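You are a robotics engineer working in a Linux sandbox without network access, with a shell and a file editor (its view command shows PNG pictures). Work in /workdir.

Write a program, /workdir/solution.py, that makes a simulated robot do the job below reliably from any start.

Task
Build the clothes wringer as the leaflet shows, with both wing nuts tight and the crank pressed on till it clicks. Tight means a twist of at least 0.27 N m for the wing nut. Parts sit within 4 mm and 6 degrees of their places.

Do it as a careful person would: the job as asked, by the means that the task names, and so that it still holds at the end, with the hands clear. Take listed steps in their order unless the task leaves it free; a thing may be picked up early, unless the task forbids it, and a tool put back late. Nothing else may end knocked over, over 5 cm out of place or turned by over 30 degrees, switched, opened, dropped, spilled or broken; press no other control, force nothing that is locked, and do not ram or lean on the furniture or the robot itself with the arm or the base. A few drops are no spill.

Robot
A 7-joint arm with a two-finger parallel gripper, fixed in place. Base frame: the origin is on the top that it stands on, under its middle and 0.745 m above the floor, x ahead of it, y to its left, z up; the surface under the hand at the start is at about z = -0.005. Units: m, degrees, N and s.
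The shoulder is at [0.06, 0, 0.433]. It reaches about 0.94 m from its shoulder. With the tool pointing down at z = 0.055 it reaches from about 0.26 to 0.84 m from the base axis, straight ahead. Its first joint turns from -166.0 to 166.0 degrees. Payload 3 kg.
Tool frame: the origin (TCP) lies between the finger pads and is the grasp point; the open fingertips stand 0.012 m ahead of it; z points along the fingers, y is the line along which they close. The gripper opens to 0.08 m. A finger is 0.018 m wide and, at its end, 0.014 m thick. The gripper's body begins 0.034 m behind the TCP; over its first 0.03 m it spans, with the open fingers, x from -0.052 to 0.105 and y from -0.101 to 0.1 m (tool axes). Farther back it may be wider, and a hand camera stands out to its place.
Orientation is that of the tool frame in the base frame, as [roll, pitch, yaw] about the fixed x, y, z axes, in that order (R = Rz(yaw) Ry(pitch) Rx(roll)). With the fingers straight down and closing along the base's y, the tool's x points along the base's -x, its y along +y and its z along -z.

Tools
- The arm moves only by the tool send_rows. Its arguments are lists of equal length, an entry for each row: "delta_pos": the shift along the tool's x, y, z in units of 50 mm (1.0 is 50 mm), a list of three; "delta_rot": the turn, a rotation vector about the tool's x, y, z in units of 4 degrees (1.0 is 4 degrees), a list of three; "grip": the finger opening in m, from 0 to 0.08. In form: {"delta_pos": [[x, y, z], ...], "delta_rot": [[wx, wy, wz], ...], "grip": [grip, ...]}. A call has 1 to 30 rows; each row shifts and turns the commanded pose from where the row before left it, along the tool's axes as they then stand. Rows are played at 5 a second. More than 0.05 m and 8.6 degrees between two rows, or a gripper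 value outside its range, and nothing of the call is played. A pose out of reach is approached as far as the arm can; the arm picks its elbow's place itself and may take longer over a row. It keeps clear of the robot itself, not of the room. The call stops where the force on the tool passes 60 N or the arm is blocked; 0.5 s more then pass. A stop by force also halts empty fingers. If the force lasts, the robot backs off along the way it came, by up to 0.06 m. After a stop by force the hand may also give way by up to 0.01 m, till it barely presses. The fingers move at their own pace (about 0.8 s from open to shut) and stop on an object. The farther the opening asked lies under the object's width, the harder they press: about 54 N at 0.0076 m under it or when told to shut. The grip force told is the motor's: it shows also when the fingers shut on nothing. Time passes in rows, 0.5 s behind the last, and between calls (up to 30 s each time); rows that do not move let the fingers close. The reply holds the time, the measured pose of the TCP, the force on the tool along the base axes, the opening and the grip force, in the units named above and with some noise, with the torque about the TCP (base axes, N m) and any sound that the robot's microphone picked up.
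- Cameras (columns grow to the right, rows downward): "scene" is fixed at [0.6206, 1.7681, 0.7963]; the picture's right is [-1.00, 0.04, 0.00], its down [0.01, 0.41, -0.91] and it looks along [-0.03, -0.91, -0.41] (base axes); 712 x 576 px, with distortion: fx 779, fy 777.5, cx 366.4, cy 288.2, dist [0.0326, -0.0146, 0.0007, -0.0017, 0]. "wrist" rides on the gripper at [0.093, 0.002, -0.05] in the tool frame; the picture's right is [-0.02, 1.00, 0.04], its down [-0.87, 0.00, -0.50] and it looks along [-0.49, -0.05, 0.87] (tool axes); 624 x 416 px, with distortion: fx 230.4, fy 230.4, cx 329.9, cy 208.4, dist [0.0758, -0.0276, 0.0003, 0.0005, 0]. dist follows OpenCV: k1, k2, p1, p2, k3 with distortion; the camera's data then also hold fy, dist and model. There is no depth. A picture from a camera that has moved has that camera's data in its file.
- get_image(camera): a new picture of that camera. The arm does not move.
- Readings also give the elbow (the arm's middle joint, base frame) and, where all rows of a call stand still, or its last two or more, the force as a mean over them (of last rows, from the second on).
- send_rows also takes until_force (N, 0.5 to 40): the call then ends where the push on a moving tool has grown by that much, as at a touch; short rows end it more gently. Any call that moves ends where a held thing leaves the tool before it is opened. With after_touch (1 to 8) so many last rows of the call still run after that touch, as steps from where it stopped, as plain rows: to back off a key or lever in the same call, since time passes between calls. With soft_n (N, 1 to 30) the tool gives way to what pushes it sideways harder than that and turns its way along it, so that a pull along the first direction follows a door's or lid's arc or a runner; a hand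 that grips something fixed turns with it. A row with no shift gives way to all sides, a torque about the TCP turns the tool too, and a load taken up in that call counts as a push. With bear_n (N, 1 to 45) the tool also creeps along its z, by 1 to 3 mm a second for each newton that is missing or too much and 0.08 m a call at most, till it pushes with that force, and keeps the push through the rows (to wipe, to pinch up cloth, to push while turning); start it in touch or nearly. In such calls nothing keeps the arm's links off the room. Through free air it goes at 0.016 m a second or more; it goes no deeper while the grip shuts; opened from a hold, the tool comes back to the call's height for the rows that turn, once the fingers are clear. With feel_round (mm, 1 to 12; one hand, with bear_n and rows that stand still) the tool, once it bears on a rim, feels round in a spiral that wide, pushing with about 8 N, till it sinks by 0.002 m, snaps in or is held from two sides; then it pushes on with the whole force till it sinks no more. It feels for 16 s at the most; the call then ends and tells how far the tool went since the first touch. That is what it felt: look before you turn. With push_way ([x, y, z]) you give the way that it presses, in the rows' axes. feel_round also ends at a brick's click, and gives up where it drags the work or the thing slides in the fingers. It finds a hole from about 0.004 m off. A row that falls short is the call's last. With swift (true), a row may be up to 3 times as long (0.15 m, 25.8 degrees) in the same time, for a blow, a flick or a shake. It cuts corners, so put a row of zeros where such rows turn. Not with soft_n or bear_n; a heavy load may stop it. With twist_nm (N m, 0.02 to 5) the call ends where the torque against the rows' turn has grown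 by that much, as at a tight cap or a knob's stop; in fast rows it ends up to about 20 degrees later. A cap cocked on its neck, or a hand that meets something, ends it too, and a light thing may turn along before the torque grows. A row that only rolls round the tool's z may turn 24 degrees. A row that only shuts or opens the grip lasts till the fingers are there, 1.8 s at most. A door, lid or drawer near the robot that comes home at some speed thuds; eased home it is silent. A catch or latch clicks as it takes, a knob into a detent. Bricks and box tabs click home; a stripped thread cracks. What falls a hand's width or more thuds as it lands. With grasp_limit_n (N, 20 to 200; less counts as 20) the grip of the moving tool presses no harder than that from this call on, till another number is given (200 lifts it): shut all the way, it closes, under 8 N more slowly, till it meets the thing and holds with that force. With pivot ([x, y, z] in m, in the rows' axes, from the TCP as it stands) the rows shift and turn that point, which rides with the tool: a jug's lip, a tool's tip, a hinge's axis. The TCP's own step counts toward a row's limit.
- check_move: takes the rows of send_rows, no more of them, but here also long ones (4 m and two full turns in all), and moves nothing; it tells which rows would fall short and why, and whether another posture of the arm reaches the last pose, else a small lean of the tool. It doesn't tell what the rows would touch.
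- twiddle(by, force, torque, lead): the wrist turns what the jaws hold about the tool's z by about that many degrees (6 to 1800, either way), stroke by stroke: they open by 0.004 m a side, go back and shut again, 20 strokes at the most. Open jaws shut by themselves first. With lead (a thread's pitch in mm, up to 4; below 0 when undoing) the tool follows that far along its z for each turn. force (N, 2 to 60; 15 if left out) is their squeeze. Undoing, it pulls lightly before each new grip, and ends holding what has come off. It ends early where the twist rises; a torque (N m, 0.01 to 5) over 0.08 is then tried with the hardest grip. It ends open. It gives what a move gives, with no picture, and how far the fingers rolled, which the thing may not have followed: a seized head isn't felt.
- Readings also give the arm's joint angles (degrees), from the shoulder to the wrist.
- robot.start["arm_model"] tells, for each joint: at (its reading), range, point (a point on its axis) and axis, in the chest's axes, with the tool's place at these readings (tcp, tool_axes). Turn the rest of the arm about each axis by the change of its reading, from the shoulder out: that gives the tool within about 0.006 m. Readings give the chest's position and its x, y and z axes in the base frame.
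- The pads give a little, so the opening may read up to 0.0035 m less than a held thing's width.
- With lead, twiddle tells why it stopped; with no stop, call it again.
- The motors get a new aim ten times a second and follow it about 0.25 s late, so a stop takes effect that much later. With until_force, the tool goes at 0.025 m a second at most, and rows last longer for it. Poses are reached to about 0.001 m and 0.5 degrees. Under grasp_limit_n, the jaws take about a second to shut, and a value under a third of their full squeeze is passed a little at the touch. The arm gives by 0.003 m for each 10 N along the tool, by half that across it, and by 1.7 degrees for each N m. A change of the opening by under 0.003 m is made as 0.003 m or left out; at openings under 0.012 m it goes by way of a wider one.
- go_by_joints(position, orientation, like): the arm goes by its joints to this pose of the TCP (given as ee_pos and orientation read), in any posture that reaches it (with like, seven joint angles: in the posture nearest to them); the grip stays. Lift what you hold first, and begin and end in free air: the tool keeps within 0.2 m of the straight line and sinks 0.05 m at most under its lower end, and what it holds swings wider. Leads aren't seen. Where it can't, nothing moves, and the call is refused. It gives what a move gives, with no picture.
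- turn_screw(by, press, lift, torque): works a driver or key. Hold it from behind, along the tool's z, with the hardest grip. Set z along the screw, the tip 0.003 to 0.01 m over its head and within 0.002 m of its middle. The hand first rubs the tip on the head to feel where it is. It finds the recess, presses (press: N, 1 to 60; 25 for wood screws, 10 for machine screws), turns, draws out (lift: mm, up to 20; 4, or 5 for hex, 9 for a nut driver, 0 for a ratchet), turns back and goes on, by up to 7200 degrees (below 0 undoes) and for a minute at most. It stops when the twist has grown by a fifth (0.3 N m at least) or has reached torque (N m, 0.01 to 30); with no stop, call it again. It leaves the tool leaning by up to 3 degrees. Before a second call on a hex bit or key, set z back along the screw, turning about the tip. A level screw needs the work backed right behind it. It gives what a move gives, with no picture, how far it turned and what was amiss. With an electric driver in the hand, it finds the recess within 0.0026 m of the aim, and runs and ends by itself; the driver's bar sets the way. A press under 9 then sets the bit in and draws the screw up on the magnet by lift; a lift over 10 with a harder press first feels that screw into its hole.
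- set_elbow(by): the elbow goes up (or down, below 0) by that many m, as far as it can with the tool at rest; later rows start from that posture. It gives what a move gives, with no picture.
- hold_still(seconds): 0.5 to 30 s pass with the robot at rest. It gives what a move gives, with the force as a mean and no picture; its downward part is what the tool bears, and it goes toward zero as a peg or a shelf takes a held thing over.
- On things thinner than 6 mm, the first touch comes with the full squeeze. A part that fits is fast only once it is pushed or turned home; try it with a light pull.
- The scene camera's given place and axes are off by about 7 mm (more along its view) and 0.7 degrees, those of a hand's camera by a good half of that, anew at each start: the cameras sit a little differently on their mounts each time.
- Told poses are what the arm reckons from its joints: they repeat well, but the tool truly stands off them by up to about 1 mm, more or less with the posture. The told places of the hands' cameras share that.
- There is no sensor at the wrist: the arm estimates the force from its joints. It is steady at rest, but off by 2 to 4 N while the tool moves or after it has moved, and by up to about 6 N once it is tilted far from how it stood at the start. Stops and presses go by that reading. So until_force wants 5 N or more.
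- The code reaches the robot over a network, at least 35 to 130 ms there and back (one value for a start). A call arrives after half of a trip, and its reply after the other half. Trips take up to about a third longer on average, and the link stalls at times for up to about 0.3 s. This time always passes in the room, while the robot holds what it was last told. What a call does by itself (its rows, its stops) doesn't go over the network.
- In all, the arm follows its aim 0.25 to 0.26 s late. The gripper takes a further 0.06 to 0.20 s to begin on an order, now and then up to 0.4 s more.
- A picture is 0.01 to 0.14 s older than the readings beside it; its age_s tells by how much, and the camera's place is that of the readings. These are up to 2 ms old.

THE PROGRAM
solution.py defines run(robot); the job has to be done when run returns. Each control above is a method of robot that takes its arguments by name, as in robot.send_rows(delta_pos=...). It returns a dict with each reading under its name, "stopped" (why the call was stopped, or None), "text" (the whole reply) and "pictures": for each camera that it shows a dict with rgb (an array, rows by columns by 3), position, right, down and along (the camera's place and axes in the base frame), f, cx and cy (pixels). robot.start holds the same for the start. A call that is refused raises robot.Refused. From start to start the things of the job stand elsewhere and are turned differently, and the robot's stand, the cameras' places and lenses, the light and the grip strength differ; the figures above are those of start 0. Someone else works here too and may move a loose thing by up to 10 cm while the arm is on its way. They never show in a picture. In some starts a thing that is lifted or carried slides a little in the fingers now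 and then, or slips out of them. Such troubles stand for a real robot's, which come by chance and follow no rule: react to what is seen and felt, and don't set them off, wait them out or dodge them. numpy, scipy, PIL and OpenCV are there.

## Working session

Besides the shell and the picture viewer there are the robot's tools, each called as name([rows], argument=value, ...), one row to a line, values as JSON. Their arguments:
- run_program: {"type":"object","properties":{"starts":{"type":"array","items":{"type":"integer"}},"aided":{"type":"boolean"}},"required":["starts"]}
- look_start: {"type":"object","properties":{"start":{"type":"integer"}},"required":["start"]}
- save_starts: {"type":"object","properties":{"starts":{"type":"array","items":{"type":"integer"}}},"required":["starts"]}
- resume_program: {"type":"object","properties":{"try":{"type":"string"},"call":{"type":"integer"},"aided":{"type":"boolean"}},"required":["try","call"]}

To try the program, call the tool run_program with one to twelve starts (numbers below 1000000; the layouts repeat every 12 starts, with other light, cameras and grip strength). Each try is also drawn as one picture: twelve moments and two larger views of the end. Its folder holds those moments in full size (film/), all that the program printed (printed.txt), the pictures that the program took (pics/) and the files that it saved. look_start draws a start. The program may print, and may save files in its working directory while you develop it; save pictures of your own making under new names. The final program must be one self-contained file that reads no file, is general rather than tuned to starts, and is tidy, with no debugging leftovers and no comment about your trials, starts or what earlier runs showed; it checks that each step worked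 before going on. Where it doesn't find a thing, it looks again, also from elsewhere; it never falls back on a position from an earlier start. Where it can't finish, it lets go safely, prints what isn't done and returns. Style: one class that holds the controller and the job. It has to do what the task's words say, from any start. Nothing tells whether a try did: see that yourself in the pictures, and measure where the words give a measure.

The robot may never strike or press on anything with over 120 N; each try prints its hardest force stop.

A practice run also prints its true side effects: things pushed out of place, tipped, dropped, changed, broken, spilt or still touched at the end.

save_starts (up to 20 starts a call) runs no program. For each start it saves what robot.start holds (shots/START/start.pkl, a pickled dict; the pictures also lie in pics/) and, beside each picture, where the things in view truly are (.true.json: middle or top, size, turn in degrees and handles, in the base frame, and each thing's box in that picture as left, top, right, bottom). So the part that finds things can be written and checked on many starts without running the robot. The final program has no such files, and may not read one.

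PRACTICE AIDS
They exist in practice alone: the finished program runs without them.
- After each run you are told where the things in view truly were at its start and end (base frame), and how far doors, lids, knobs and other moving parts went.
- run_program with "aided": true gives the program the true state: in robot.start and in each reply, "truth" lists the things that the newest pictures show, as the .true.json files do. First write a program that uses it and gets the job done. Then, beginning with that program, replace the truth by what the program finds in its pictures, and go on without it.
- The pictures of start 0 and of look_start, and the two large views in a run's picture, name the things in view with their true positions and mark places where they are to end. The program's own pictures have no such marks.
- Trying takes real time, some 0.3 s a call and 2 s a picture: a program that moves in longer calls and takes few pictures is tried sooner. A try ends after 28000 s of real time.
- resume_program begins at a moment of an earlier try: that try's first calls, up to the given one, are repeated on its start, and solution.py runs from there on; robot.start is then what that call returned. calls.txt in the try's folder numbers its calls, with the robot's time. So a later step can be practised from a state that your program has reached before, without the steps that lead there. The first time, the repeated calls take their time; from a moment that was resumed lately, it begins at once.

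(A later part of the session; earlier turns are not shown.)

```bash
cd /workdir && cat src/h_act.py; cat dev/devlib.py dev/run_main.py dev/run_x.py
```

```text
    # ------------------------------------------------------------ taking and setting down

    def inspect(self, plan):
        """Looks at a part from close by on the way to its grasp; tells whether the plan still holds."""
        part, s = plan.part, plan.part.kind.solid
        at = plan.T @ plan.grasp.G
        top = apply(part.T, s.corners)[:, 2].max()
        hover = shift(backward(at) * (top - at[2, 3] + 32 * MM)) @ at
        upright = pose(swing(at[:3, 2], -EZ)[:3, :3] @ at[:3, :3], np.r_[at[:2, 3], top + 55 * MM])
        first = [raised(T, up * MM) @ at_mm(-back, 0, 0) for up in (0, 30, 70, 110) for back in (60, 30)
                 for T in (upright, raised(hover, 20 * MM))]
        self.grip = min(plan.opening, 0.08)
        first = next((T for T in first if self.strain(T) < 9 and self.room(T) >= FREE_AIR), raised(hover, 0.05))
        views = [self.picture() for T in (first, hover) if self.travel(T)]
        arrived = norm((self.tool - hover)[:3, 3]) < 6 * MM and turn_between(self.tool, hover) < 3
        if not arrived:
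            self.shunned.append(at)
        if not views:
            return False
        self.review(views, part)
        merit, T = self.refit(part, plan.T, views)
        log("inspect", part.kind.name, "merit", round(merit, 2), self.terms, "moved", (T - plan.T)[:3, 3] / MM, round(turn_between(T, plan.T), 1), true_error(self, part.kind, T))  # DEV
        if merit < 0.75:
            other = self.fit_at(part.kind, apply(T, s.middle), views, self.scenery(part))
            log("  wider", round(other[0], 2))  # DEV
            merit, T = other if other[0] > merit + 0.08 else (merit, T)
        show(self, views, part.kind, T)  # DEV
        if merit < 0.45:
            self.lose(part)
            return False
        still = norm((T - plan.T)[:3, 3]) < 6 * MM and turn_between(T, plan.T) < 10
        part.T = plan.T = T
        at, things = T @ plan.grasp.G, self.obstacles(part)
        return (arrived and still and not any(other.T is None and other.near is not None for other in self.parts)
                and min(gap(piece, thing, MM) for piece in self.hand(at, self.grip) for thing in things) > -MM)

    def take(self, plan):
        """Grasps a part from over it and lifts it; tells whether it is in the hand."""
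        part, grasp, start = plan.part, plan.grasp, self.tool
        at = plan.T @ grasp.G
        self.steer(shift(backward(at) * (self.tool[2, 3] - at[2, 3] - 12 * MM)) @ at, step=0.008, rest=0)
        self.feel(shift(backward(at) * 3 * MM) @ at, 9)
        left = self.feel(at, 9)
        if left < 2.5 * MM:
            if grasp.grounded:
                self.steer(raised(at, -7 * MM), step=MM / 2, until_force=5)
            self.set_grip(0, grasp_limit_n=30 if part.kind.name in ("pan", "washer") else 200)
            slip = inverse(self.tool) @ at
            log("took", part.kind.name, "width", round(grasp.width / MM, 1), self.opening / MM, slip[:3, 3] / MM, self.reply["grip_force"])  # DEV
            if abs(self.opening - grasp.width) < 4.5 * MM or not grasp.firm and self.opening > 6 * MM:
                self.held, self.width = part, self.opening
                self.hold = pose(rotation(rotvec(slip) * EY), slip[:3, 3] * [1, 0, 1]) @ inverse(grasp.G)
                self.steer(raised(self.tool, 0.025), step=0.008, rest=0)
                return self.held is not None
            self.set_grip(plan.opening)
        log("TAKE FAILED")  # DEV
        self.shunned.append(at)
        self.steer(start, step=0.01)
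        return False

    def check_hold(self):
        """Looks at the part in the hand and at the frame; tells whether the part still sits as it did."""
        view, kind, s = self.picture(), self.held.kind, self.held.kind.solid
        if distance(self.stand[0], apply(inverse(self.frame), [self.tool[:3, 3]]))[0] < 0.11:
            self.follow_frame([view])
        palm, *fingers = self.hand(view.tool, self.opening)
        view.free = ~silhouette(view, *palm, 2)
        others, was = fingers + self.scenery(self.held), view.tool @ self.hold
        shifts = grid(0.008, MM)[:, [0, 2, 1]] @ view.tool[:3, :3].T
        rough = sorted((best_shift(s, view.tool @ turn(EY, pitch) @ self.hold, [view], shifts, 2, others, 100)
                        for pitch in np.arange(-6, 7) * (2 if kind.large else 5)), key=lambda f: -f[0])
        fits = [refine(s, T, [view], (4, 3, 2, 1.3, 0.9, 0.6), others, (view.tool, (slide, 0.1, slide, 0.3, 4 * slide, 0.3)))
                for T, slide in [(was, 0.1), (was, 3)] + [(T, 3) for _, T in rough[:4]]]
        scores = [support(s, T, [view], others) for T in fits]
        T = unspun(kind, fits[int(np.argmax(scores))], was)
        slid = np.linalg.norm(apply(T, s.corners) - apply(was, s.corners), axis=1).max()
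        log("hold", kind.name, round(slid / MM, 1), (inverse(view.tool) @ T - self.hold)[:3, 3] / MM, np.degrees(rotvec(inverse(view.tool) @ T @ inverse(self.hold))), round(support(s, was, [view], others), 2), np.round(scores, 2).tolist(), true_error(self, kind, was), true_error(self, kind, T))  # DEV
        show(self, [view], kind, T)  # DEV
        if slid < 1.5 * MM or max(scores) < max(0.2, 1.15 * scores[0]):
            return True
        log("SLID")  # DEV
        self.hold = inverse(view.tool) @ T
        return False

    def lower(self, goal, out):
        """Lowers the held part into its guides, trying to the sides where it meets their rim; tells whether it went in."""
        depth = goal.seat.entry - goal.drop if goal.seat else 0.0
        across = swing(EZ, out)[:3, :3]
        asides = [across @ turn(EZ, a)[:3, 0] * radius * MM for radius, count in ((0, 1), (1.2, 6), (2.4, 10))
                  for a in np.arange(count) * 360 / count]
        end = goal.T @ inverse(self.hold)
        self.steer(shift(out * (depth + 7 * MM)) @ end)
        for aside in asides[:len(asides) if goal.seat else 1]:
            self.steer(shift(out * (depth + 3 * MM) + aside) @ end)
            for force in (7, 9):
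                if self.held is None or self.steer(shift(aside - out * MM * (goal.drop == 0)) @ end, step=0.003, until_force=force):
                    break
                if (self.tool - end)[:3, 3] @ out < 2 * MM:
                    break
            left = (self.tool - end)[:3, 3] @ out
            if self.held is None:
                return False
            log("left", round(left / MM, 1), "of", round(depth / MM, 1), aside @ self.frame[:3, :3] / MM, true_error(self, self.held.kind, self.tool @ self.hold))  # DEV
            inside = left < max(2 * MM, depth - 6 * MM) or not goal.seat
            steady = not (self.held.kind.large or not inside and not aside.any()) or self.check_hold()
            if inside and (steady or not goal.seat or self.misfit(self.held.kind, self.tool @ self.hold, goal.T) < 5 * MM):
                return True
            self.steer(shift(out * (depth + (3 if steady else 14) * MM - left)) @ self.tool)
            if not steady:
                break
        return False

    def misfit(self, kind, T, goal):
        """How far a part at pose T is, at its worst point, from lying as it would at the goal."""
        corners = kind.solid.corners
        return min(np.linalg.norm(apply(unspun(kind, P, goal), corners) - apply(goal, corners), axis=1).max()
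                   for P in lookalikes(kind, T))

    def deliver(self, goal, firm):
        """Brings the held part to the goal or, failing that, to a free place; gives the goal that it has reached."""
        part, seat = self.held, goal.seat
        for attempt in range(7):
            out = goal.T[:3, 2] if goal.seat and part.kind.name == "crank" else EZ
            over = 14 * MM + (goal.seat.entry - goal.drop if goal.seat else 0)
            frame = self.frame
            arrived = self.travel(shift(out * over) @ goal.T @ inverse(self.hold))
            steady = self.held is not None and (not firm or self.check_hold())
            goal.T = self.frame @ inverse(frame) @ goal.T if goal.seat else goal.T
            hold = self.hold
            if arrived and steady and self.lower(goal, out):
                return goal
            if self.held is None:
                return None
            if steady and hold is self.hold:
                self.shunned.append(goal.T @ inverse(hold))
                seat = None if arrived else seat
            plan = seat and attempt < 4 and self.plan(part, self.seat_goals(seat), self.obstacles(part)) or self.plan_aside(part)
            log("REPLAN", arrived, steady, plan and bool(plan.goal.seat))  # DEV
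            if not plan:
                break
            goal = plan.goal
        self.set_down()
        return None

    def set_down(self):
        """Sets the held part down, by touch, where it was taken from."""
        part = self.held
        at = part.T @ inverse(self.hold)
        if any(self.travel(raised(at, up)) for up in (0.03, 0.08) if self.held) and self.held:
            self.steer(raised(at, -0.01), step=0.004, until_force=7)
        elif self.held:
            self.steer(raised(self.tool, self.floors[0] - self.tool[2, 3]), step=0.005, until_force=7)
        if self.held:
            self.let_go()
            part.T, part.near = None, part.T[:3, 3]

    def let_go(self):
        """Opens the fingers a little and draws them off."""
        self.held.T, self.held = self.tool @ self.hold, None
        self.set_grip(self.opening + LET_GO + MM)
        away = self.way_out(self.aim)
        self.steer(self.aim @ at_mm(0, 0, -35) if away is None else away, step=0.006)

    def press_on(self, seat):
        """Pushes the held crank along its shaft until it clicks, then draws the rollers back to the middle."""
        out, rest = seat.T[:3, 2], np.array(self.reply["ft_force"])
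        for _ in range(14):
            clicked = "snap" in self.heard or "click" in self.heard
            self.play([shift(-out * MM * k / 3) @ self.aim for k in (1, 2, 3, 3)])
            log("press", clicked, (self.tool @ self.hold - seat.T)[:3, 3] @ out / MM, (self.reply["ft_force"] - rest) @ out)  # DEV
            if clicked:
                break
        for _ in range(2):
            self.steer(shift(out * ((seat.T - self.tool @ self.hold)[:3, 3] @ out)) @ self.tool, step=MM)
        return "snap" in self.heard or "click" in self.heard

    def see_seated(self, part, seat, views):
        """The support and pose of a part that was let go on its way into a seat."""
        kind, s, others = part.kind, part.kind.solid, self.scenery(part)
        goal = min(lookalikes(kind, seat.T), key=lambda T: turn_between(T, part.T))
        if kind.name in ("nut", "crank"):
            starts = [goal @ turn(EZ, a) for a in range(0, 180 if kind.name == "nut" else 360, 6)]
            shifts = np.arange(-9, 9, 0.5)[:, None] * MM * goal[:3, 2]
        else:
            starts = [goal, pose(part.T[:3, :3], goal[:3, 3])]
            shifts = np.arange(-MM, seat.entry + 3 * MM, MM / 2)[:, None] * EZ
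        rough = sorted((best_shift(s, T, views, shifts, 1, others, 100) for T in starts), key=lambda f: -f[0])
        fits = [refine(s, T, views, (2, 1.3, 0.9, 0.6), others, (goal, (0.5, 0.5, 1, 1, 1, 3)))
                for T in [goal] + [T for _, T in rough[:2]]]
        scores = [support(s, T, views, others) for T in fits]
        best = 0 if scores[0] > 0.85 * max(scores) and len(starts) == 2 else int(np.argmax(scores))
        log("seen", kind.name, len(views), np.round(scores, 2).tolist(), (fits[best] - goal)[:3, 3] @ self.frame[:3, :3] / MM, round(turn_between(unspun(kind, fits[best], goal), goal), 1), "merit", round(self.merit(kind, fits[best], views, others), 2), "seat", true_error(self, kind, goal))  # DEV
        show(self, views, kind, fits[best])  # DEV
        return scores[best], fits[best]

    def check_seat(self, part, seat):
        """Looks whether a part sits in its seat, and notes where it is."""
        views = [self.picture()]
        for more in (2, 0):
            self.follow_frame(views)
            score, T = self.see_seated(part, seat, views)
            off = norm(apply(T, part.kind.solid.middle * EZ) - apply(seat.T, part.kind.solid.middle * EZ))
            if score > 0.2 and off < 3.7 * MM and abs(T[:3, 2] @ seat.T[:3, 2]) > np.cos(np.radians(6)):
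                part.T, part.seat = T if part.kind.name in ("nut", "crank") else seat.T, seat
                return True
            if more:
                views += self.look_round(seat.T[:3, 3], 60, more)
        log("NOT SEATED")  # DEV
        part.T = T
        if score < 0.3:
            self.lose(part)
        return False

    def carry_out(self, plan):
        """Makes a planned move; tells whether it has filled a seat."""
        log("plan", plan.part.kind.name, describe(self, plan))  # DEV
        goal = self.inspect(plan) and self.take(plan) and self.deliver(plan.goal, plan.grasp.firm)
        if not goal:
            return False
        fast = not (goal.seat and plan.part.kind.name == "crank") or self.press_on(goal.seat)
        if self.held is None:
            return False
        self.let_go()
        if not goal.seat:
            plan.part.T = goal.rest
        return bool(goal.seat) and fast and self.check_seat(plan.part, goal.seat)

    # ------------------------------------------------------------ the wing nuts

    def twist(self):
        """The twist on the tool (N m), told by how far the wrist lags behind its aim."""
        return (np.degrees(rotvec(inverse(self.tool) @ self.aim)[2]) - 0.4) / 1.7

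    def snug(self):
        """Turns on in small steps to learn whether a nut has come home, and tightens it if so."""
        firm = 0
        for _ in range(24):
            self.play([self.aim @ turn(EZ, 1.5)] * 3)
            firm = firm + 1 if self.twist() > 0.42 else 0
            log("snug", round(self.twist(), 2), self.reply["moment"][2], self.joints[6], self.opening)  # DEV
            if firm >= 4 or firm >= 2 and self.twist() > 0.65:
                return True
        return False

    def tighten(self, part):
        """Runs a wing nut down its stud in half turns until it is tight; tells whether it is."""
        seat, pitch = part.seat, 1.5 * self.scale * MM
        home = self.frame[2, 3] + (POST_TOP + BAR_THICK + 3) * self.scale * MM
        wide, hub = 46 * self.scale * MM, part.kind.grasps[0].G
        upright = pose(swing(part.T[:3, 2], EZ)[:3, :3] @ part.T[:3, :3], np.r_[seat.T[:2, 3], max(part.T[2, 3], home)])
        at = min((T @ hub for T in lookalikes(part.kind, upright)), key=lambda T: abs(self.posture(T).roll + 45))
        self.grip = wide
        if not (self.travel(raised(at, 0.03)) and self.steer(raised(at, 0.01)) and self.steer(at, until_force=12)):
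            return False
        tight, sweep = False, 90 - self.posture(at).roll
        for stroke in range(22):
            self.set_grip(0, grasp_limit_n=200)
            count = int(np.ceil(sweep / (15 if at[2, 3] - hub[2, 3] > home + 2 * pitch else 6)))
            sink = min(pitch * sweep / 360, at[2, 3] - hub[2, 3] - home)
            turned = self.play([raised(self.aim, -sink * k / count) @ turn(EZ, sweep * k / count) for k in range(1, count + 1)],
                               twist_nm=0.45)
            log("stroke", stroke, turned, round((self.tool[2, 3] - hub[2, 3] - home) / MM, 1), round(self.twist(), 2), self.reply["moment"], self.reply["ft_force"], self.joints[6], self.opening)  # DEV
            tight = (not turned or self.twist() > 0.25) and self.snug()
            self.aim = self.tool
            self.set_grip(wide)
            if tight:
                break
            here = pose(swing(self.tool[:3, 2], -EZ)[:3, :3] @ self.tool[:3, :3], at[:3, 3] - EZ * sink)
            back = 180 * (self.posture(here).roll > 30)
            at = here @ turn(EZ, -back)
            self.play([here @ turn(EZ, -back * k / 8) for k in range(1, 9)])
            self.steer(at)
            sweep = 90 - self.posture(at).roll
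        self.steer(raised(self.tool, 0.035), step=0.008)
        views = [self.picture()]
        self.follow_frame(views)
        part.T = self.see_seated(part, seat, views)[1]
        log("TIGHT", tight, (part.T[2, 3] - home) / MM)  # DEV
        return tight and part.T[2, 3] < home + 2 * MM and "crack" not in self.heard

    # ------------------------------------------------------------ the job

    def make_way(self, seat):
        """Moves aside the loose parts that filling a seat would hem in."""
        for part in self.parts:
            if part.kind is not seat.kind and not part.seat and part.T is not None:
                things = self.obstacles(part)
                if (gap((part.kind.solid, part.T), self.stand, 0.1) < 0.1
                        and not self.within_reach(part, things + [(seat.kind.solid, seat.T)]) and (plan := self.plan_aside(part))):
                    self.carry_out(plan)

    def fit(self, seat):
        """Does one step of the leaflet; tells whether it worked."""
        self.make_way(seat)
        stuck = 0
        for attempt in range(16):
            self.hunt(seat.kind)
            plan, self.heard = self.plan_next(seat), ""
            if plan and self.carry_out(plan):
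                return seat.kind.name != "nut" or self.tighten(plan.part) or self.tighten(plan.part)
            if not plan:
                log("NO PLAN", seat.kind.name)  # DEV
                stuck += 1
                if stuck > 3:
                    break
                for part in self.loose(seat.kind):
                    self.lose(part)
        return False

    def survey(self):
        """Finds the frame and the parts of the kit; tells whether the frame was found."""
        views = self.find_frame() or self.find_frame()
        if views:
            self.steps = self.seats()
            self.parts = [Record(kind=kind, T=None, seat=None, near=None) for kind in self.kinds.values() for _ in range(kind.count)]
            for kind in self.kinds.values():
                self.search(kind, views)
        return bool(views)

    def withdraw(self):
        """Lets go of what is held and takes the hand clear of the work."""
        if self.held:
            self.set_down()
        if self.site is not None:
            self.travel(self.stance(220, -100, 320, 250))


import pickle, time, os, json, traceback, glob
np.set_printoptions(precision=1, suppress=True, linewidth=250)
_T0 = time.time()
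_N = [0]
_TILES = []
_NM = {'drip pan': 'pan', 'top bar': 'bar', 'feed shelf': 'shelf', 'bearing fork': 'fork', 'pressure block': 'block', 'cloth guide': 'guide', 'coil spring': 'spring', 'steel washer': 'washer', 'wringer crank': 'crank'}
def log(*a):
    with open('log.txt', 'a') as f: print(*[round(float(x), 4) if isinstance(x, (float, np.floating)) else x for x in a], file=f)
def keep_shot(picture, b):
    os.makedirs('shots', exist_ok=True); _N[0] += 1
    p = dict(picture); p['rgb'] = cv2.imencode('.png', p['rgb'])[1]
    pickle.dump(dict(pic=p, tool=b.tool, opening=b.opening, q=b.joints, lens=b.lens, mount=b.mount, frame=b.frame, site=b.site, scale=b.scale, truth=b.robot.truth,
                     parts=[(q.kind.name, q.T, bool(q.seat)) for q in b.parts], held=b.held and b.held.kind.name, hold=b.hold), open(f'shots/{_N[0]:03d}.pkl', 'wb'))
    log('  shot', _N[0], 'call', b.robot.calls, 'real', round(time.time() - _T0), 'cpu', round(time.process_time()), 'sim', b.reply['time'])
    return _N[0]
def true_error(b, kind, T):
    """estimate minus truth, frame axes"""
    c = apply(T, kind.solid.middle)
    found = [(norm(c - t['centre']), t) for t in b.robot.truth or [] if _NM.get(t['name'], t['name']) == kind.name]
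    if not found: return ''
    t = min(found, key=lambda f: f[0])[1]
    return f"TRUE{(c - t['centre']) @ b.frame[:3, :3] / MM} tilt {t.get('tilt')}"
def describe(b, q):
    def d(T): return f"l{angle(T[:3, 2], -EZ):.0f} h{(b.lean_and_heading(T)[1] - np.degrees(np.arctan2(b.frame[1, 0], b.frame[0, 0]))) % 360:.0f}"
    return f"moves {q.moves} cost {q.cost:.1f} at {apply(inverse(b.frame), q.T[:3, 3]) / MM} up {q.T[2, :3]} {d(q.T @ q.grasp.G)} > {d(q.goal.T @ q.grasp.G)} drop {q.goal.drop / MM:.0f} w{q.grasp.width / MM:.0f} G{q.grasp.G[:3, 3] / MM} {'' if q.grasp.firm else 'PINCH'}"
def show(b, views, kind, T, size=240):
    for v in views:
        c = apply(T, kind.solid.middle); uv = project(v, c); r = min(230, (kind.solid.radius * 1.1 + .014) * v.f / max(.02, (c - v.T[:3, 3]) @ v.T[:3, 2])); z = size / (2 * r)
        uv = np.clip(uv, 0, [624, 416]); M = np.array([[-z, 0, size / 2 + uv[0] * z], [0, -z, size / 2 + uv[1] * z]])
        im = (255 * (cv2.warpAffine(v.rgb, M, (size, size), flags=cv2.INTER_CUBIC) / 255.) ** .8).astype(np.uint8)
        for p in outline(kind.solid, T, v, [b.stand])[1] @ M[:, :2].T + M[:, 2]: cv2.circle(im, tuple((p * 16).astype(int)), 8, (255, 0, 255), -1, cv2.LINE_AA, 4)
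        cv2.putText(im, f'{v.id}', (2, 12), 0, .45, (255, 255, 0), 1); os.makedirs('tiles', exist_ok=True); _TILES.append(0)
        cv2.imwrite(f'tiles/{len(_TILES):03d}_{v.id:03d}.png', im[..., ::-1])
WringerBuilder.where = lambda self: (apply(inverse(self.frame), self.tool[:3, 3]) / MM).round(1) if getattr(self, 'frame', None) is not None else self.tool[:3, 3]
class Counted:
    def __init__(self, robot): self.inner, self.calls, self.truth, self.start, self.Refused = robot, 0, None, robot.start, robot.Refused
    def __getattr__(self, name):
        def call(**k):
            self.calls += 1; r = getattr(self.inner, name)(**k)
            if r.get('truth'): self.truth = r['truth']['things'] if isinstance(r['truth'], dict) else r['truth']
            extra = [l for l in r['text'].split('\n') if 'sound' in l.lower() or 'hear' in l.lower()]
            if extra: log('SOUND', self.calls, extra)
            return r
        return call
def checkpoint(b, label):
    os.makedirs('states', exist_ok=True); r, b.robot = b.robot, None
    keep = {k: b.__dict__.pop(k) for k in ('survey',) if k in b.__dict__}
    pickle.dump((b.__dict__, r.calls, label), open(f'states/{r.calls:04d}.pkl', 'wb')); b.robot = r; b.__dict__.update(keep)
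    log('== CHECK', label, 'call', r.calls, 'real', round(time.time() - _T0), 'cpu', round(time.process_time()), 'sim', b.reply['time'])
def restore(robot):
    """The builder, fresh or as it was at the resumed moment."""
    robot = Counted(robot)
    if robot.start.get('time', 1) == 0: return WringerBuilder(robot), None
    state, robot.calls, label = pickle.load(open(open('/workdir/dev/resume.txt').read().strip(), 'rb'))
    b = WringerBuilder.__new__(WringerBuilder); b.__dict__.update(state); b.robot = robot; F = b.frame; b.set_scene(b.site); b.frame = F; b.fixed[2] = b.stand = (b.stand[0], F)
    for p in b.parts + b.steps: p.kind = b.kinds[p.kind.name]
    log('resumed', label, robot.calls, robot.start.get('ee_pos'), b.tool[:3, 3].tolist())
    return b, label
def run(robot):
    b, label = restore(robot)
    try:
        if label is None:
            b.survey()
            log('missing', [p.kind.name for p in b.parts if p.T is None])
        for n, seat in enumerate(b.steps):
            if not seat.done:
                checkpoint(b, n)
                seat.done = b.fit(seat)
                if not seat.done: print('FAILED', n, seat.kind.name); break
        checkpoint(b, 18)
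        b.withdraw()
    except Exception:
        log(traceback.format_exc()); print(traceback.format_exc()[-500:])
def run(robot):
    b, label = restore(robot)
    try:
        if label is None: b.survey()
        checkpoint(b, 0); level = int(os.getcwd().split('start')[-1]) >= 12
        kind = b.kinds['nut']; seat = b.steps[12]
        for part in b.loose(kind):
            for attempt in range(6):
                b.hunt()
                if part.T is None or part.T[2, 2] > .9: break
                things = b.obstacles(part); plan = b.plan(part, b.seat_goals(seat), things, b.berths(part, things)) or b.plan_pinch(part)
                if not plan: log('NO PLAN'); break
                if level and plan.grasp.grounded and abs(part.T[2, 0]) > .15:
                    if not b.inspect(plan): continue
                    ax = unit(part.T[:3, 2] * [1, 1, 0]); c = apply(part.T, EZ * 15 * MM); c[2] = part.T[2, 3] + 13.7 * MM
                    T = min((pose(np.array([s * ax, cross(-EZ, s * ax), -EZ]).T, c) for s in SIDES), key=b.strain)
                    b.grip = .021; b.travel(raised(T, .03)); b.steer(raised(T, .01)); b.steer(T, step=.0007, until_force=6); b.steer(raised(T, .004), step=.0007); b.steer(raised(T, .03))
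                    m, part.T = b.fit_at(kind, c, b.look_round(c, 80, 2), b.scenery(part)); log('LEVELLED', m, part.T[2, :3] * 10); continue
                b.carry_out(plan); show(b, [b.picture()], kind, plan.goal.rest)
    except Exception:
        log(traceback.format_exc()); print(traceback.format_exc()[-600:])
```

```bash
cd /workdir && cat dev/ed.py dev/ev.sh dev/lg.sh dev/t_plan.py dev/par.sh && cat dev/L.py
```

```text
def sub(p,a,b,new):
    p='/workdir/'+p; s=open(p).read(); i=s.index(a); j=s.index(b,i) if b else len(s); open(p,'w').write(s[:i]+new+s[j:])
def rep(p,*pairs):
    p='/workdir/'+p; s=open(p).read()
    for a,b in zip(pairs[::2],pairs[1::2]):
        assert a in s,(p,a); s=s.replace(a,b)
    open(p,'w').write(s)
#!/bin/bash
# ev.sh run from-label [n] [width] : events after a checkpoint
sed -n "/== CHECK $2 /,\$p" /workdir/runs/$1/log.txt | grep -v "^  play\|^  shot\|^  review\|^follow\|^travel.*\] False" | sed "s/\.0,/,/g; s/\.0\]/]/g; s/  */ /g; s/\[ /[/g; s/'//g; s/, /,/g" | cut -c1-${4:-170} | head -${3:-30}
#!/bin/bash
# lg.sh run n : last n lines, compact
tail -${2:-12} /workdir/runs/$1/log.txt | sed "s/\.0,/,/g; s/\.0\]/]/g; s/: the force on the tool changed by as much as was asked.*/ FORCE/; s/  */ /g; s/\[ /[/g; s/'//g; s/, /,/g" | cut -c1-${3:-200}
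from L import *
def desc(b,T):
    return f"l{angle(T[:3,2],-EZ):.0f} h{(b.lean_and_heading(T)[1]-np.degrees(np.arctan2(b.frame[1,0],b.frame[0,0])))%360:.0f}"
def diag(b,p,seat):
    th=b.obstacles(p); f=lambda T,g,m: np.isfinite(b.strain(T@g.G)) and np.isfinite(b.crowding(T@g.G,g.width+m,th))
    A={i for i,g in enumerate(p.kind.grasps) if any(f(T,g,.006) for T in lookalikes(p.kind,p.T))}
    B={i for i,g in enumerate(p.kind.grasps) if g.fits and any(f(o.T,g,.005) for o in b.seat_goals(seat)[::-1])}
    print('   ',p.kind.name,apply(inverse(b.frame),p.T[:3,3])/MM,'down',-p.T[2,:3],'zdir',p.T[:3,2]@b.frame[:3,:3],'picks',len(A),'goals',len(B),'berths',len(b.berths(p,th)))
    if not A: whypick(b,p,5)
if __name__=='__main__':
  for k in map(int,sys.argv[1:]):
    b,V=builder7(k); t0=time.process_time(); line=''
    b.parts=[Record(kind=b.kinds[n],T=T,seat=None) for n,T in pickle.load(open(f'dev/fit1_{k}.pkl','rb'))[1]]
    for seat in b.seats():
        seat.name=seat.kind.name; q=b.plan_next(seat)
        if q: p=q.part; line+=f"{seat.name[:5]}{'*'*(q.moves-1)} {q.cost:.0f} {desc(b,q.T@q.grasp.G).split()[0]}>{desc(b,q.goal.T@q.grasp.G)} d{q.goal.drop/MM:.0f} w{q.grasp.width/MM:.0f}{'' if q.grasp.firm else ' PINCH'} t{angle(q.goal.T[:3,2],EZ):.0f}| "*bool(q.cost>13.5 or not q.goal.seat)
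        if not q or p.kind.name!=seat.name:
            p=[p for p in b.parts if p.kind.name==seat.name and not p.seat][0]; line+=seat.name.upper()+'?'*(p.T is None)+'| '
            if p.T is not None: diag(b,p,seat)
        p.seat=seat; p.T=seat.T if seat.name!='nut' else raised(seat.T,-.0063)
    print(k,round(time.process_time()-t0),line.replace(' r0','').replace(' t0','').replace(' d0',''))
export OMP_NUM_THREADS=1 OPENBLAS_NUM_THREADS=1; cd /workdir; (python $1 0 1 3 4 5 6 > /tmp/o1 2>&1 &  python $1 7 8 9 10 11 >/tmp/o2 2>&1; wait); cat /tmp/o1 /tmp/o2
import sys,pickle,glob,json,time,os
sys.path.insert(0,'/workdir/dev')
from mont import mont, Image
for _f in sorted(glob.glob('/workdir/src/*.py')): exec(compile(open(_f).read(),_f,'exec')) if not os.path.basename(_f)[0] in 'efghijk' else None
exec(compile(''.join(open(_f).read() for _f in sorted(glob.glob('/workdir/src/[e-k]_*.py'))),'cls','exec'))
np.set_printoptions(precision=2,suppress=True,linewidth=220)
def log(*a): print(*a)
def shot(run,n):
    d=pickle.load(open(f'/workdir/runs/{run}/shots/{n:03d}.pkl','rb')); p=d['pic']; p['rgb']=cv2.imdecode(p['rgb'],1)
    v=make_view(p); v.tool=v.told@inverse(d['mount']); v.T=v.told@d['lens']; v.opening=d['opening']; v.mount=d['mount']; v.id=n; v.q=d['q']; v.lens=d['lens']
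    return v
def shots(run): return [shot(run,i+1) for i in range(len(glob.glob(f'/workdir/runs/{run}/shots/*.pkl')))]
def truth(k):
    return json.load(open(glob.glob(f'/workdir/shots/{k}/pics/*scene.true.json')[0]))
def overlay(v,items,zoom=1,centre=None,rad=None,size=300,colour=(255,0,255),gamma=.8,occl=True):
    if centre is None:
        h,w=v.rgb.shape[:2]; M=np.array([[-zoom,0,(w-1)*zoom],[0,-zoom,(h-1)*zoom]],float); sz=(int(w*zoom),int(h*zoom))
    else:
        uv=project(v,centre); r=rad*v.f/max(.02,(centre-v.T[:3,3])@v.T[:3,2]); z=size/(2*r); M=np.array([[-z,0,size/2+uv[0]*z],[0,-z,size/2+uv[1]*z]]); sz=(size,size)
    im=cv2.warpAffine(v.rgb,M,sz,flags=cv2.INTER_CUBIC); im=(255*(im/255.)**gamma).astype(np.uint8)
    for i,(s,T) in enumerate(items):
        _,px,n=outline(s,T,v,[o for j,o in enumerate(items) if j!=i] if occl else ())
        for p,q in zip(px@M[:,:2].T+M[:,2],n):
            t=np.array([-q[1],q[0]])*1.0; cv2.line(im,tuple(((p-t)*16).astype(int)),tuple(((p+t)*16).astype(int)),colour,1,cv2.LINE_AA,4)
    return Image.fromarray(im)
def load7(k):
    V=shots(f'007_start{k}'); F,sc,lens=pickle.load(open('/workdir/dev/cal007.pkl','rb'))[k]
    for v in V: v.T=v.told@lens; v.lens=lens
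    return V,F,sc
K7=[0,1,3,4,5,6,7,8,9,10,11]

def ortho(V,F,z,x0=-560,x1=560,y0=-300,y1=260,res=1.25,ticks=True):
    X,Y=np.meshgrid(np.arange(x0,x1,res),np.arange(y1,y0,-res)); P=apply(F,np.stack([X,Y,np.full_like(X,z)],-1)*MM); A=[]
    for v in V:
        px=project(v,P); a=sample(v.rgb,px).astype(np.float32); d=P-v.T[:3,3]; a[~in_sight(v,px)|(np.linalg.norm(d,axis=-1)>-2*d[...,2])]=np.nan; A.append(a)
    A=np.sort(np.array(A),0); n=(~np.isnan(A)).sum(0); im=np.nan_to_num(np.take_along_axis(A,(np.maximum(n-1,0)//2)[None],0)[0]).astype(np.uint8).copy()
    if ticks:
      for x in range(-500,600,100):
        for y in range(-300,500,100): cv2.drawMarker(im,(int((x-x0)/res),int((y1-y)/res)),(255,0,0),0,6)
    return Image.fromarray(im)
def fitdims(build,P,free,inst,sigmas=(3,2,1.5,1,.7,.6,.6),posew=.3,step=2):
    for sg in sigmas:
        pc,ho=build(Record(**P)); c0=np.vstack(pc+[h for h,_ in ho]); D=[]
        for k in free:
            a,b=build(Record(**{**P,k:P[k]+.01})); D.append((np.vstack(a+[h for h,_ in b])-c0)/.01*MM)
        n=len(free)+6*len(inst); Js=[];Pl=[];Tr=[]
        for i,o in enumerate(inst):
            s=o.s=solid(pc,ho,step=step,scale=o.scale); f,g,sh=s.src; o.mid=apply(o.T,s.middle)
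            for v in o.views:
                seen=outline(s,o.T,v,getattr(o,'others',()))
                if not len(seen[0]): continue
                idx=v.index[v.kept]; e=edge_terms(v,*seen,sg); J=np.zeros((len(idx),n))
                for k,d in enumerate(D): J[:,k]=(((d[f]*(1-sh)+d[g]*sh)[idx]@o.T[:3,:3].T*o.scale)*e.gain).sum(1)
                b=len(free)+6*i; J[:,b:b+3]=e.gain*MM; J[:,b+3:b+6]=np.cross(e.points-o.mid,e.gain)*.01
                Js.append(J);Pl.append(e.place);Tr.append(e.trust)
        J=np.vstack(Js);Pl=np.vstack(Pl);Tr=np.vstack(Tr);x=np.zeros(n)
        reg=np.ones(n)*posew; reg[:len(free)]=max(1,20*(sg-1)**2)
        for it in range(6):
            w,r=match_steps(Pl,Tr,J@x,sg); x=np.linalg.solve((J.T*w)@J+np.diag(reg),J.T@(w*r))
        for k,name in enumerate(free): P[name]=P[name]+float(x[k])
        for i,o in enumerate(inst):
            b=len(free)+6*i; o.T=shift(x[b:b+3]*MM)@about(o.mid,pose(rotation(x[b+3:b+6]*.01),0))@o.T
    print('w',w.mean().round(3),'rms',np.sqrt((w*(r-J@x)**2).sum()/w.sum()).round(3),{k:round(P[k],2) for k in free})
    for o in inst: o.s=solid(*build(Record(**P)),step=step,scale=o.scale)
    return P

NM={'drip pan':'pan','top bar':'bar','feed shelf':'shelf','bearing fork':'fork','pressure block':'block','cloth guide':'guide'}
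def nm(t): return NM.get(t['name'],t['name'].split()[-1] if 'roller' not in t['name'] else t['name'])
def builder7(k):
    V,F,sc=load7(k); b=WringerBuilder(Record(start=pickle.load(open(f'/workdir/runs/007_start{k}/info.pkl','rb'))['start'])); b.scale,b.lens=sc,V[0].lens; b.set_scene(F); b.steps=b.seats()
    for v in V: b.balance(v)
    return b,V
def why(b,T,opening,things):
    a=b.posture(T); r=[]
    if not np.isfinite(b.strain(T)): r.append(f'arm(b{a.bend:.0f},s{a.spare/MM:.0f})')
    names=['table','board','frame','rests','robot','back']+[next(p.kind.name for p in b.parts if p.T is t[1]) for t in things[6:]]
    for n,piece,least in zip('PFF',b.hand(T,opening),(2.5,.4,.4)):
        for m,t in zip(names,things):
            g=gap(piece,t,.005)/MM
            if g<least: r.append(f'{n}:{m}{g:.1f}')
    return ','.join(r[:3]) or 'OK'
def whypick(b,p,most=10):
    R=[]
    for g in p.kind.grasps:
        for T in lookalikes(p.kind,p.T):
            H=T@g.G; l=angle(H[:3,2],-EZ)
            if l<60 and (abs(H[2,1])<.3 or p.kind.name in('bar','block','crank')): R.append(f'w{g.width/MM:.0f}l{l*np.sign(H[2,0]):.0f} '+why(b,H,g.width+.006,b.obstacles(p)))
    print(p.kind.name,apply(inverse(b.frame),p.T[:3,3])/MM,'down',-p.T[2,:3],' | '.join(sorted(R,key=len)[:most]))
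def state(run,call=None):
    f=f'/workdir/runs/{run}/states/{call:04d}.pkl' if call else sorted(glob.glob(f'/workdir/runs/{run}/states/*.pkl'))[-1]
    b=WringerBuilder.__new__(WringerBuilder); b.__dict__.update(pickle.load(open(f,'rb'))[0]); F=b.frame; b.set_scene(b.site); b.frame=F; b.fixed[2]=b.stand=(b.stand[0],F)
    for p in b.parts+b.steps: p.kind=b.kinds[p.kind.name]
    return b
def meta(run,n): return pickle.load(open(f'/workdir/runs/{run}/shots/{n:03d}.pkl','rb'))
def at_shot(run,n,b=None):
    b=b or state(run); d=meta(run,n); b.frame=d['frame']; b.fixed[2]=b.stand=(b.stand[0],b.frame); b.tool=b.aim=d['tool']; b.opening=b.grip=d['opening']; b.hold=d['hold']; b.held=None; b.mirages=[]; b.shunned=[]
    for p,(nme,T,st) in zip(b.parts,d['parts']): p.T=T; p.seat=st or None; p.near=None
    if d['held']: b.held=b.parts[d['heldi']] if 'heldi' in d else [p for p in b.parts if p.kind.name==d['held'] and not p.seat][0]
    return b
def views(b,run,ids):
    V=[shot(run,i) for i in ids]
    for v in V: v.T=v.told@b.lens; b.balance(v)
    return V
```

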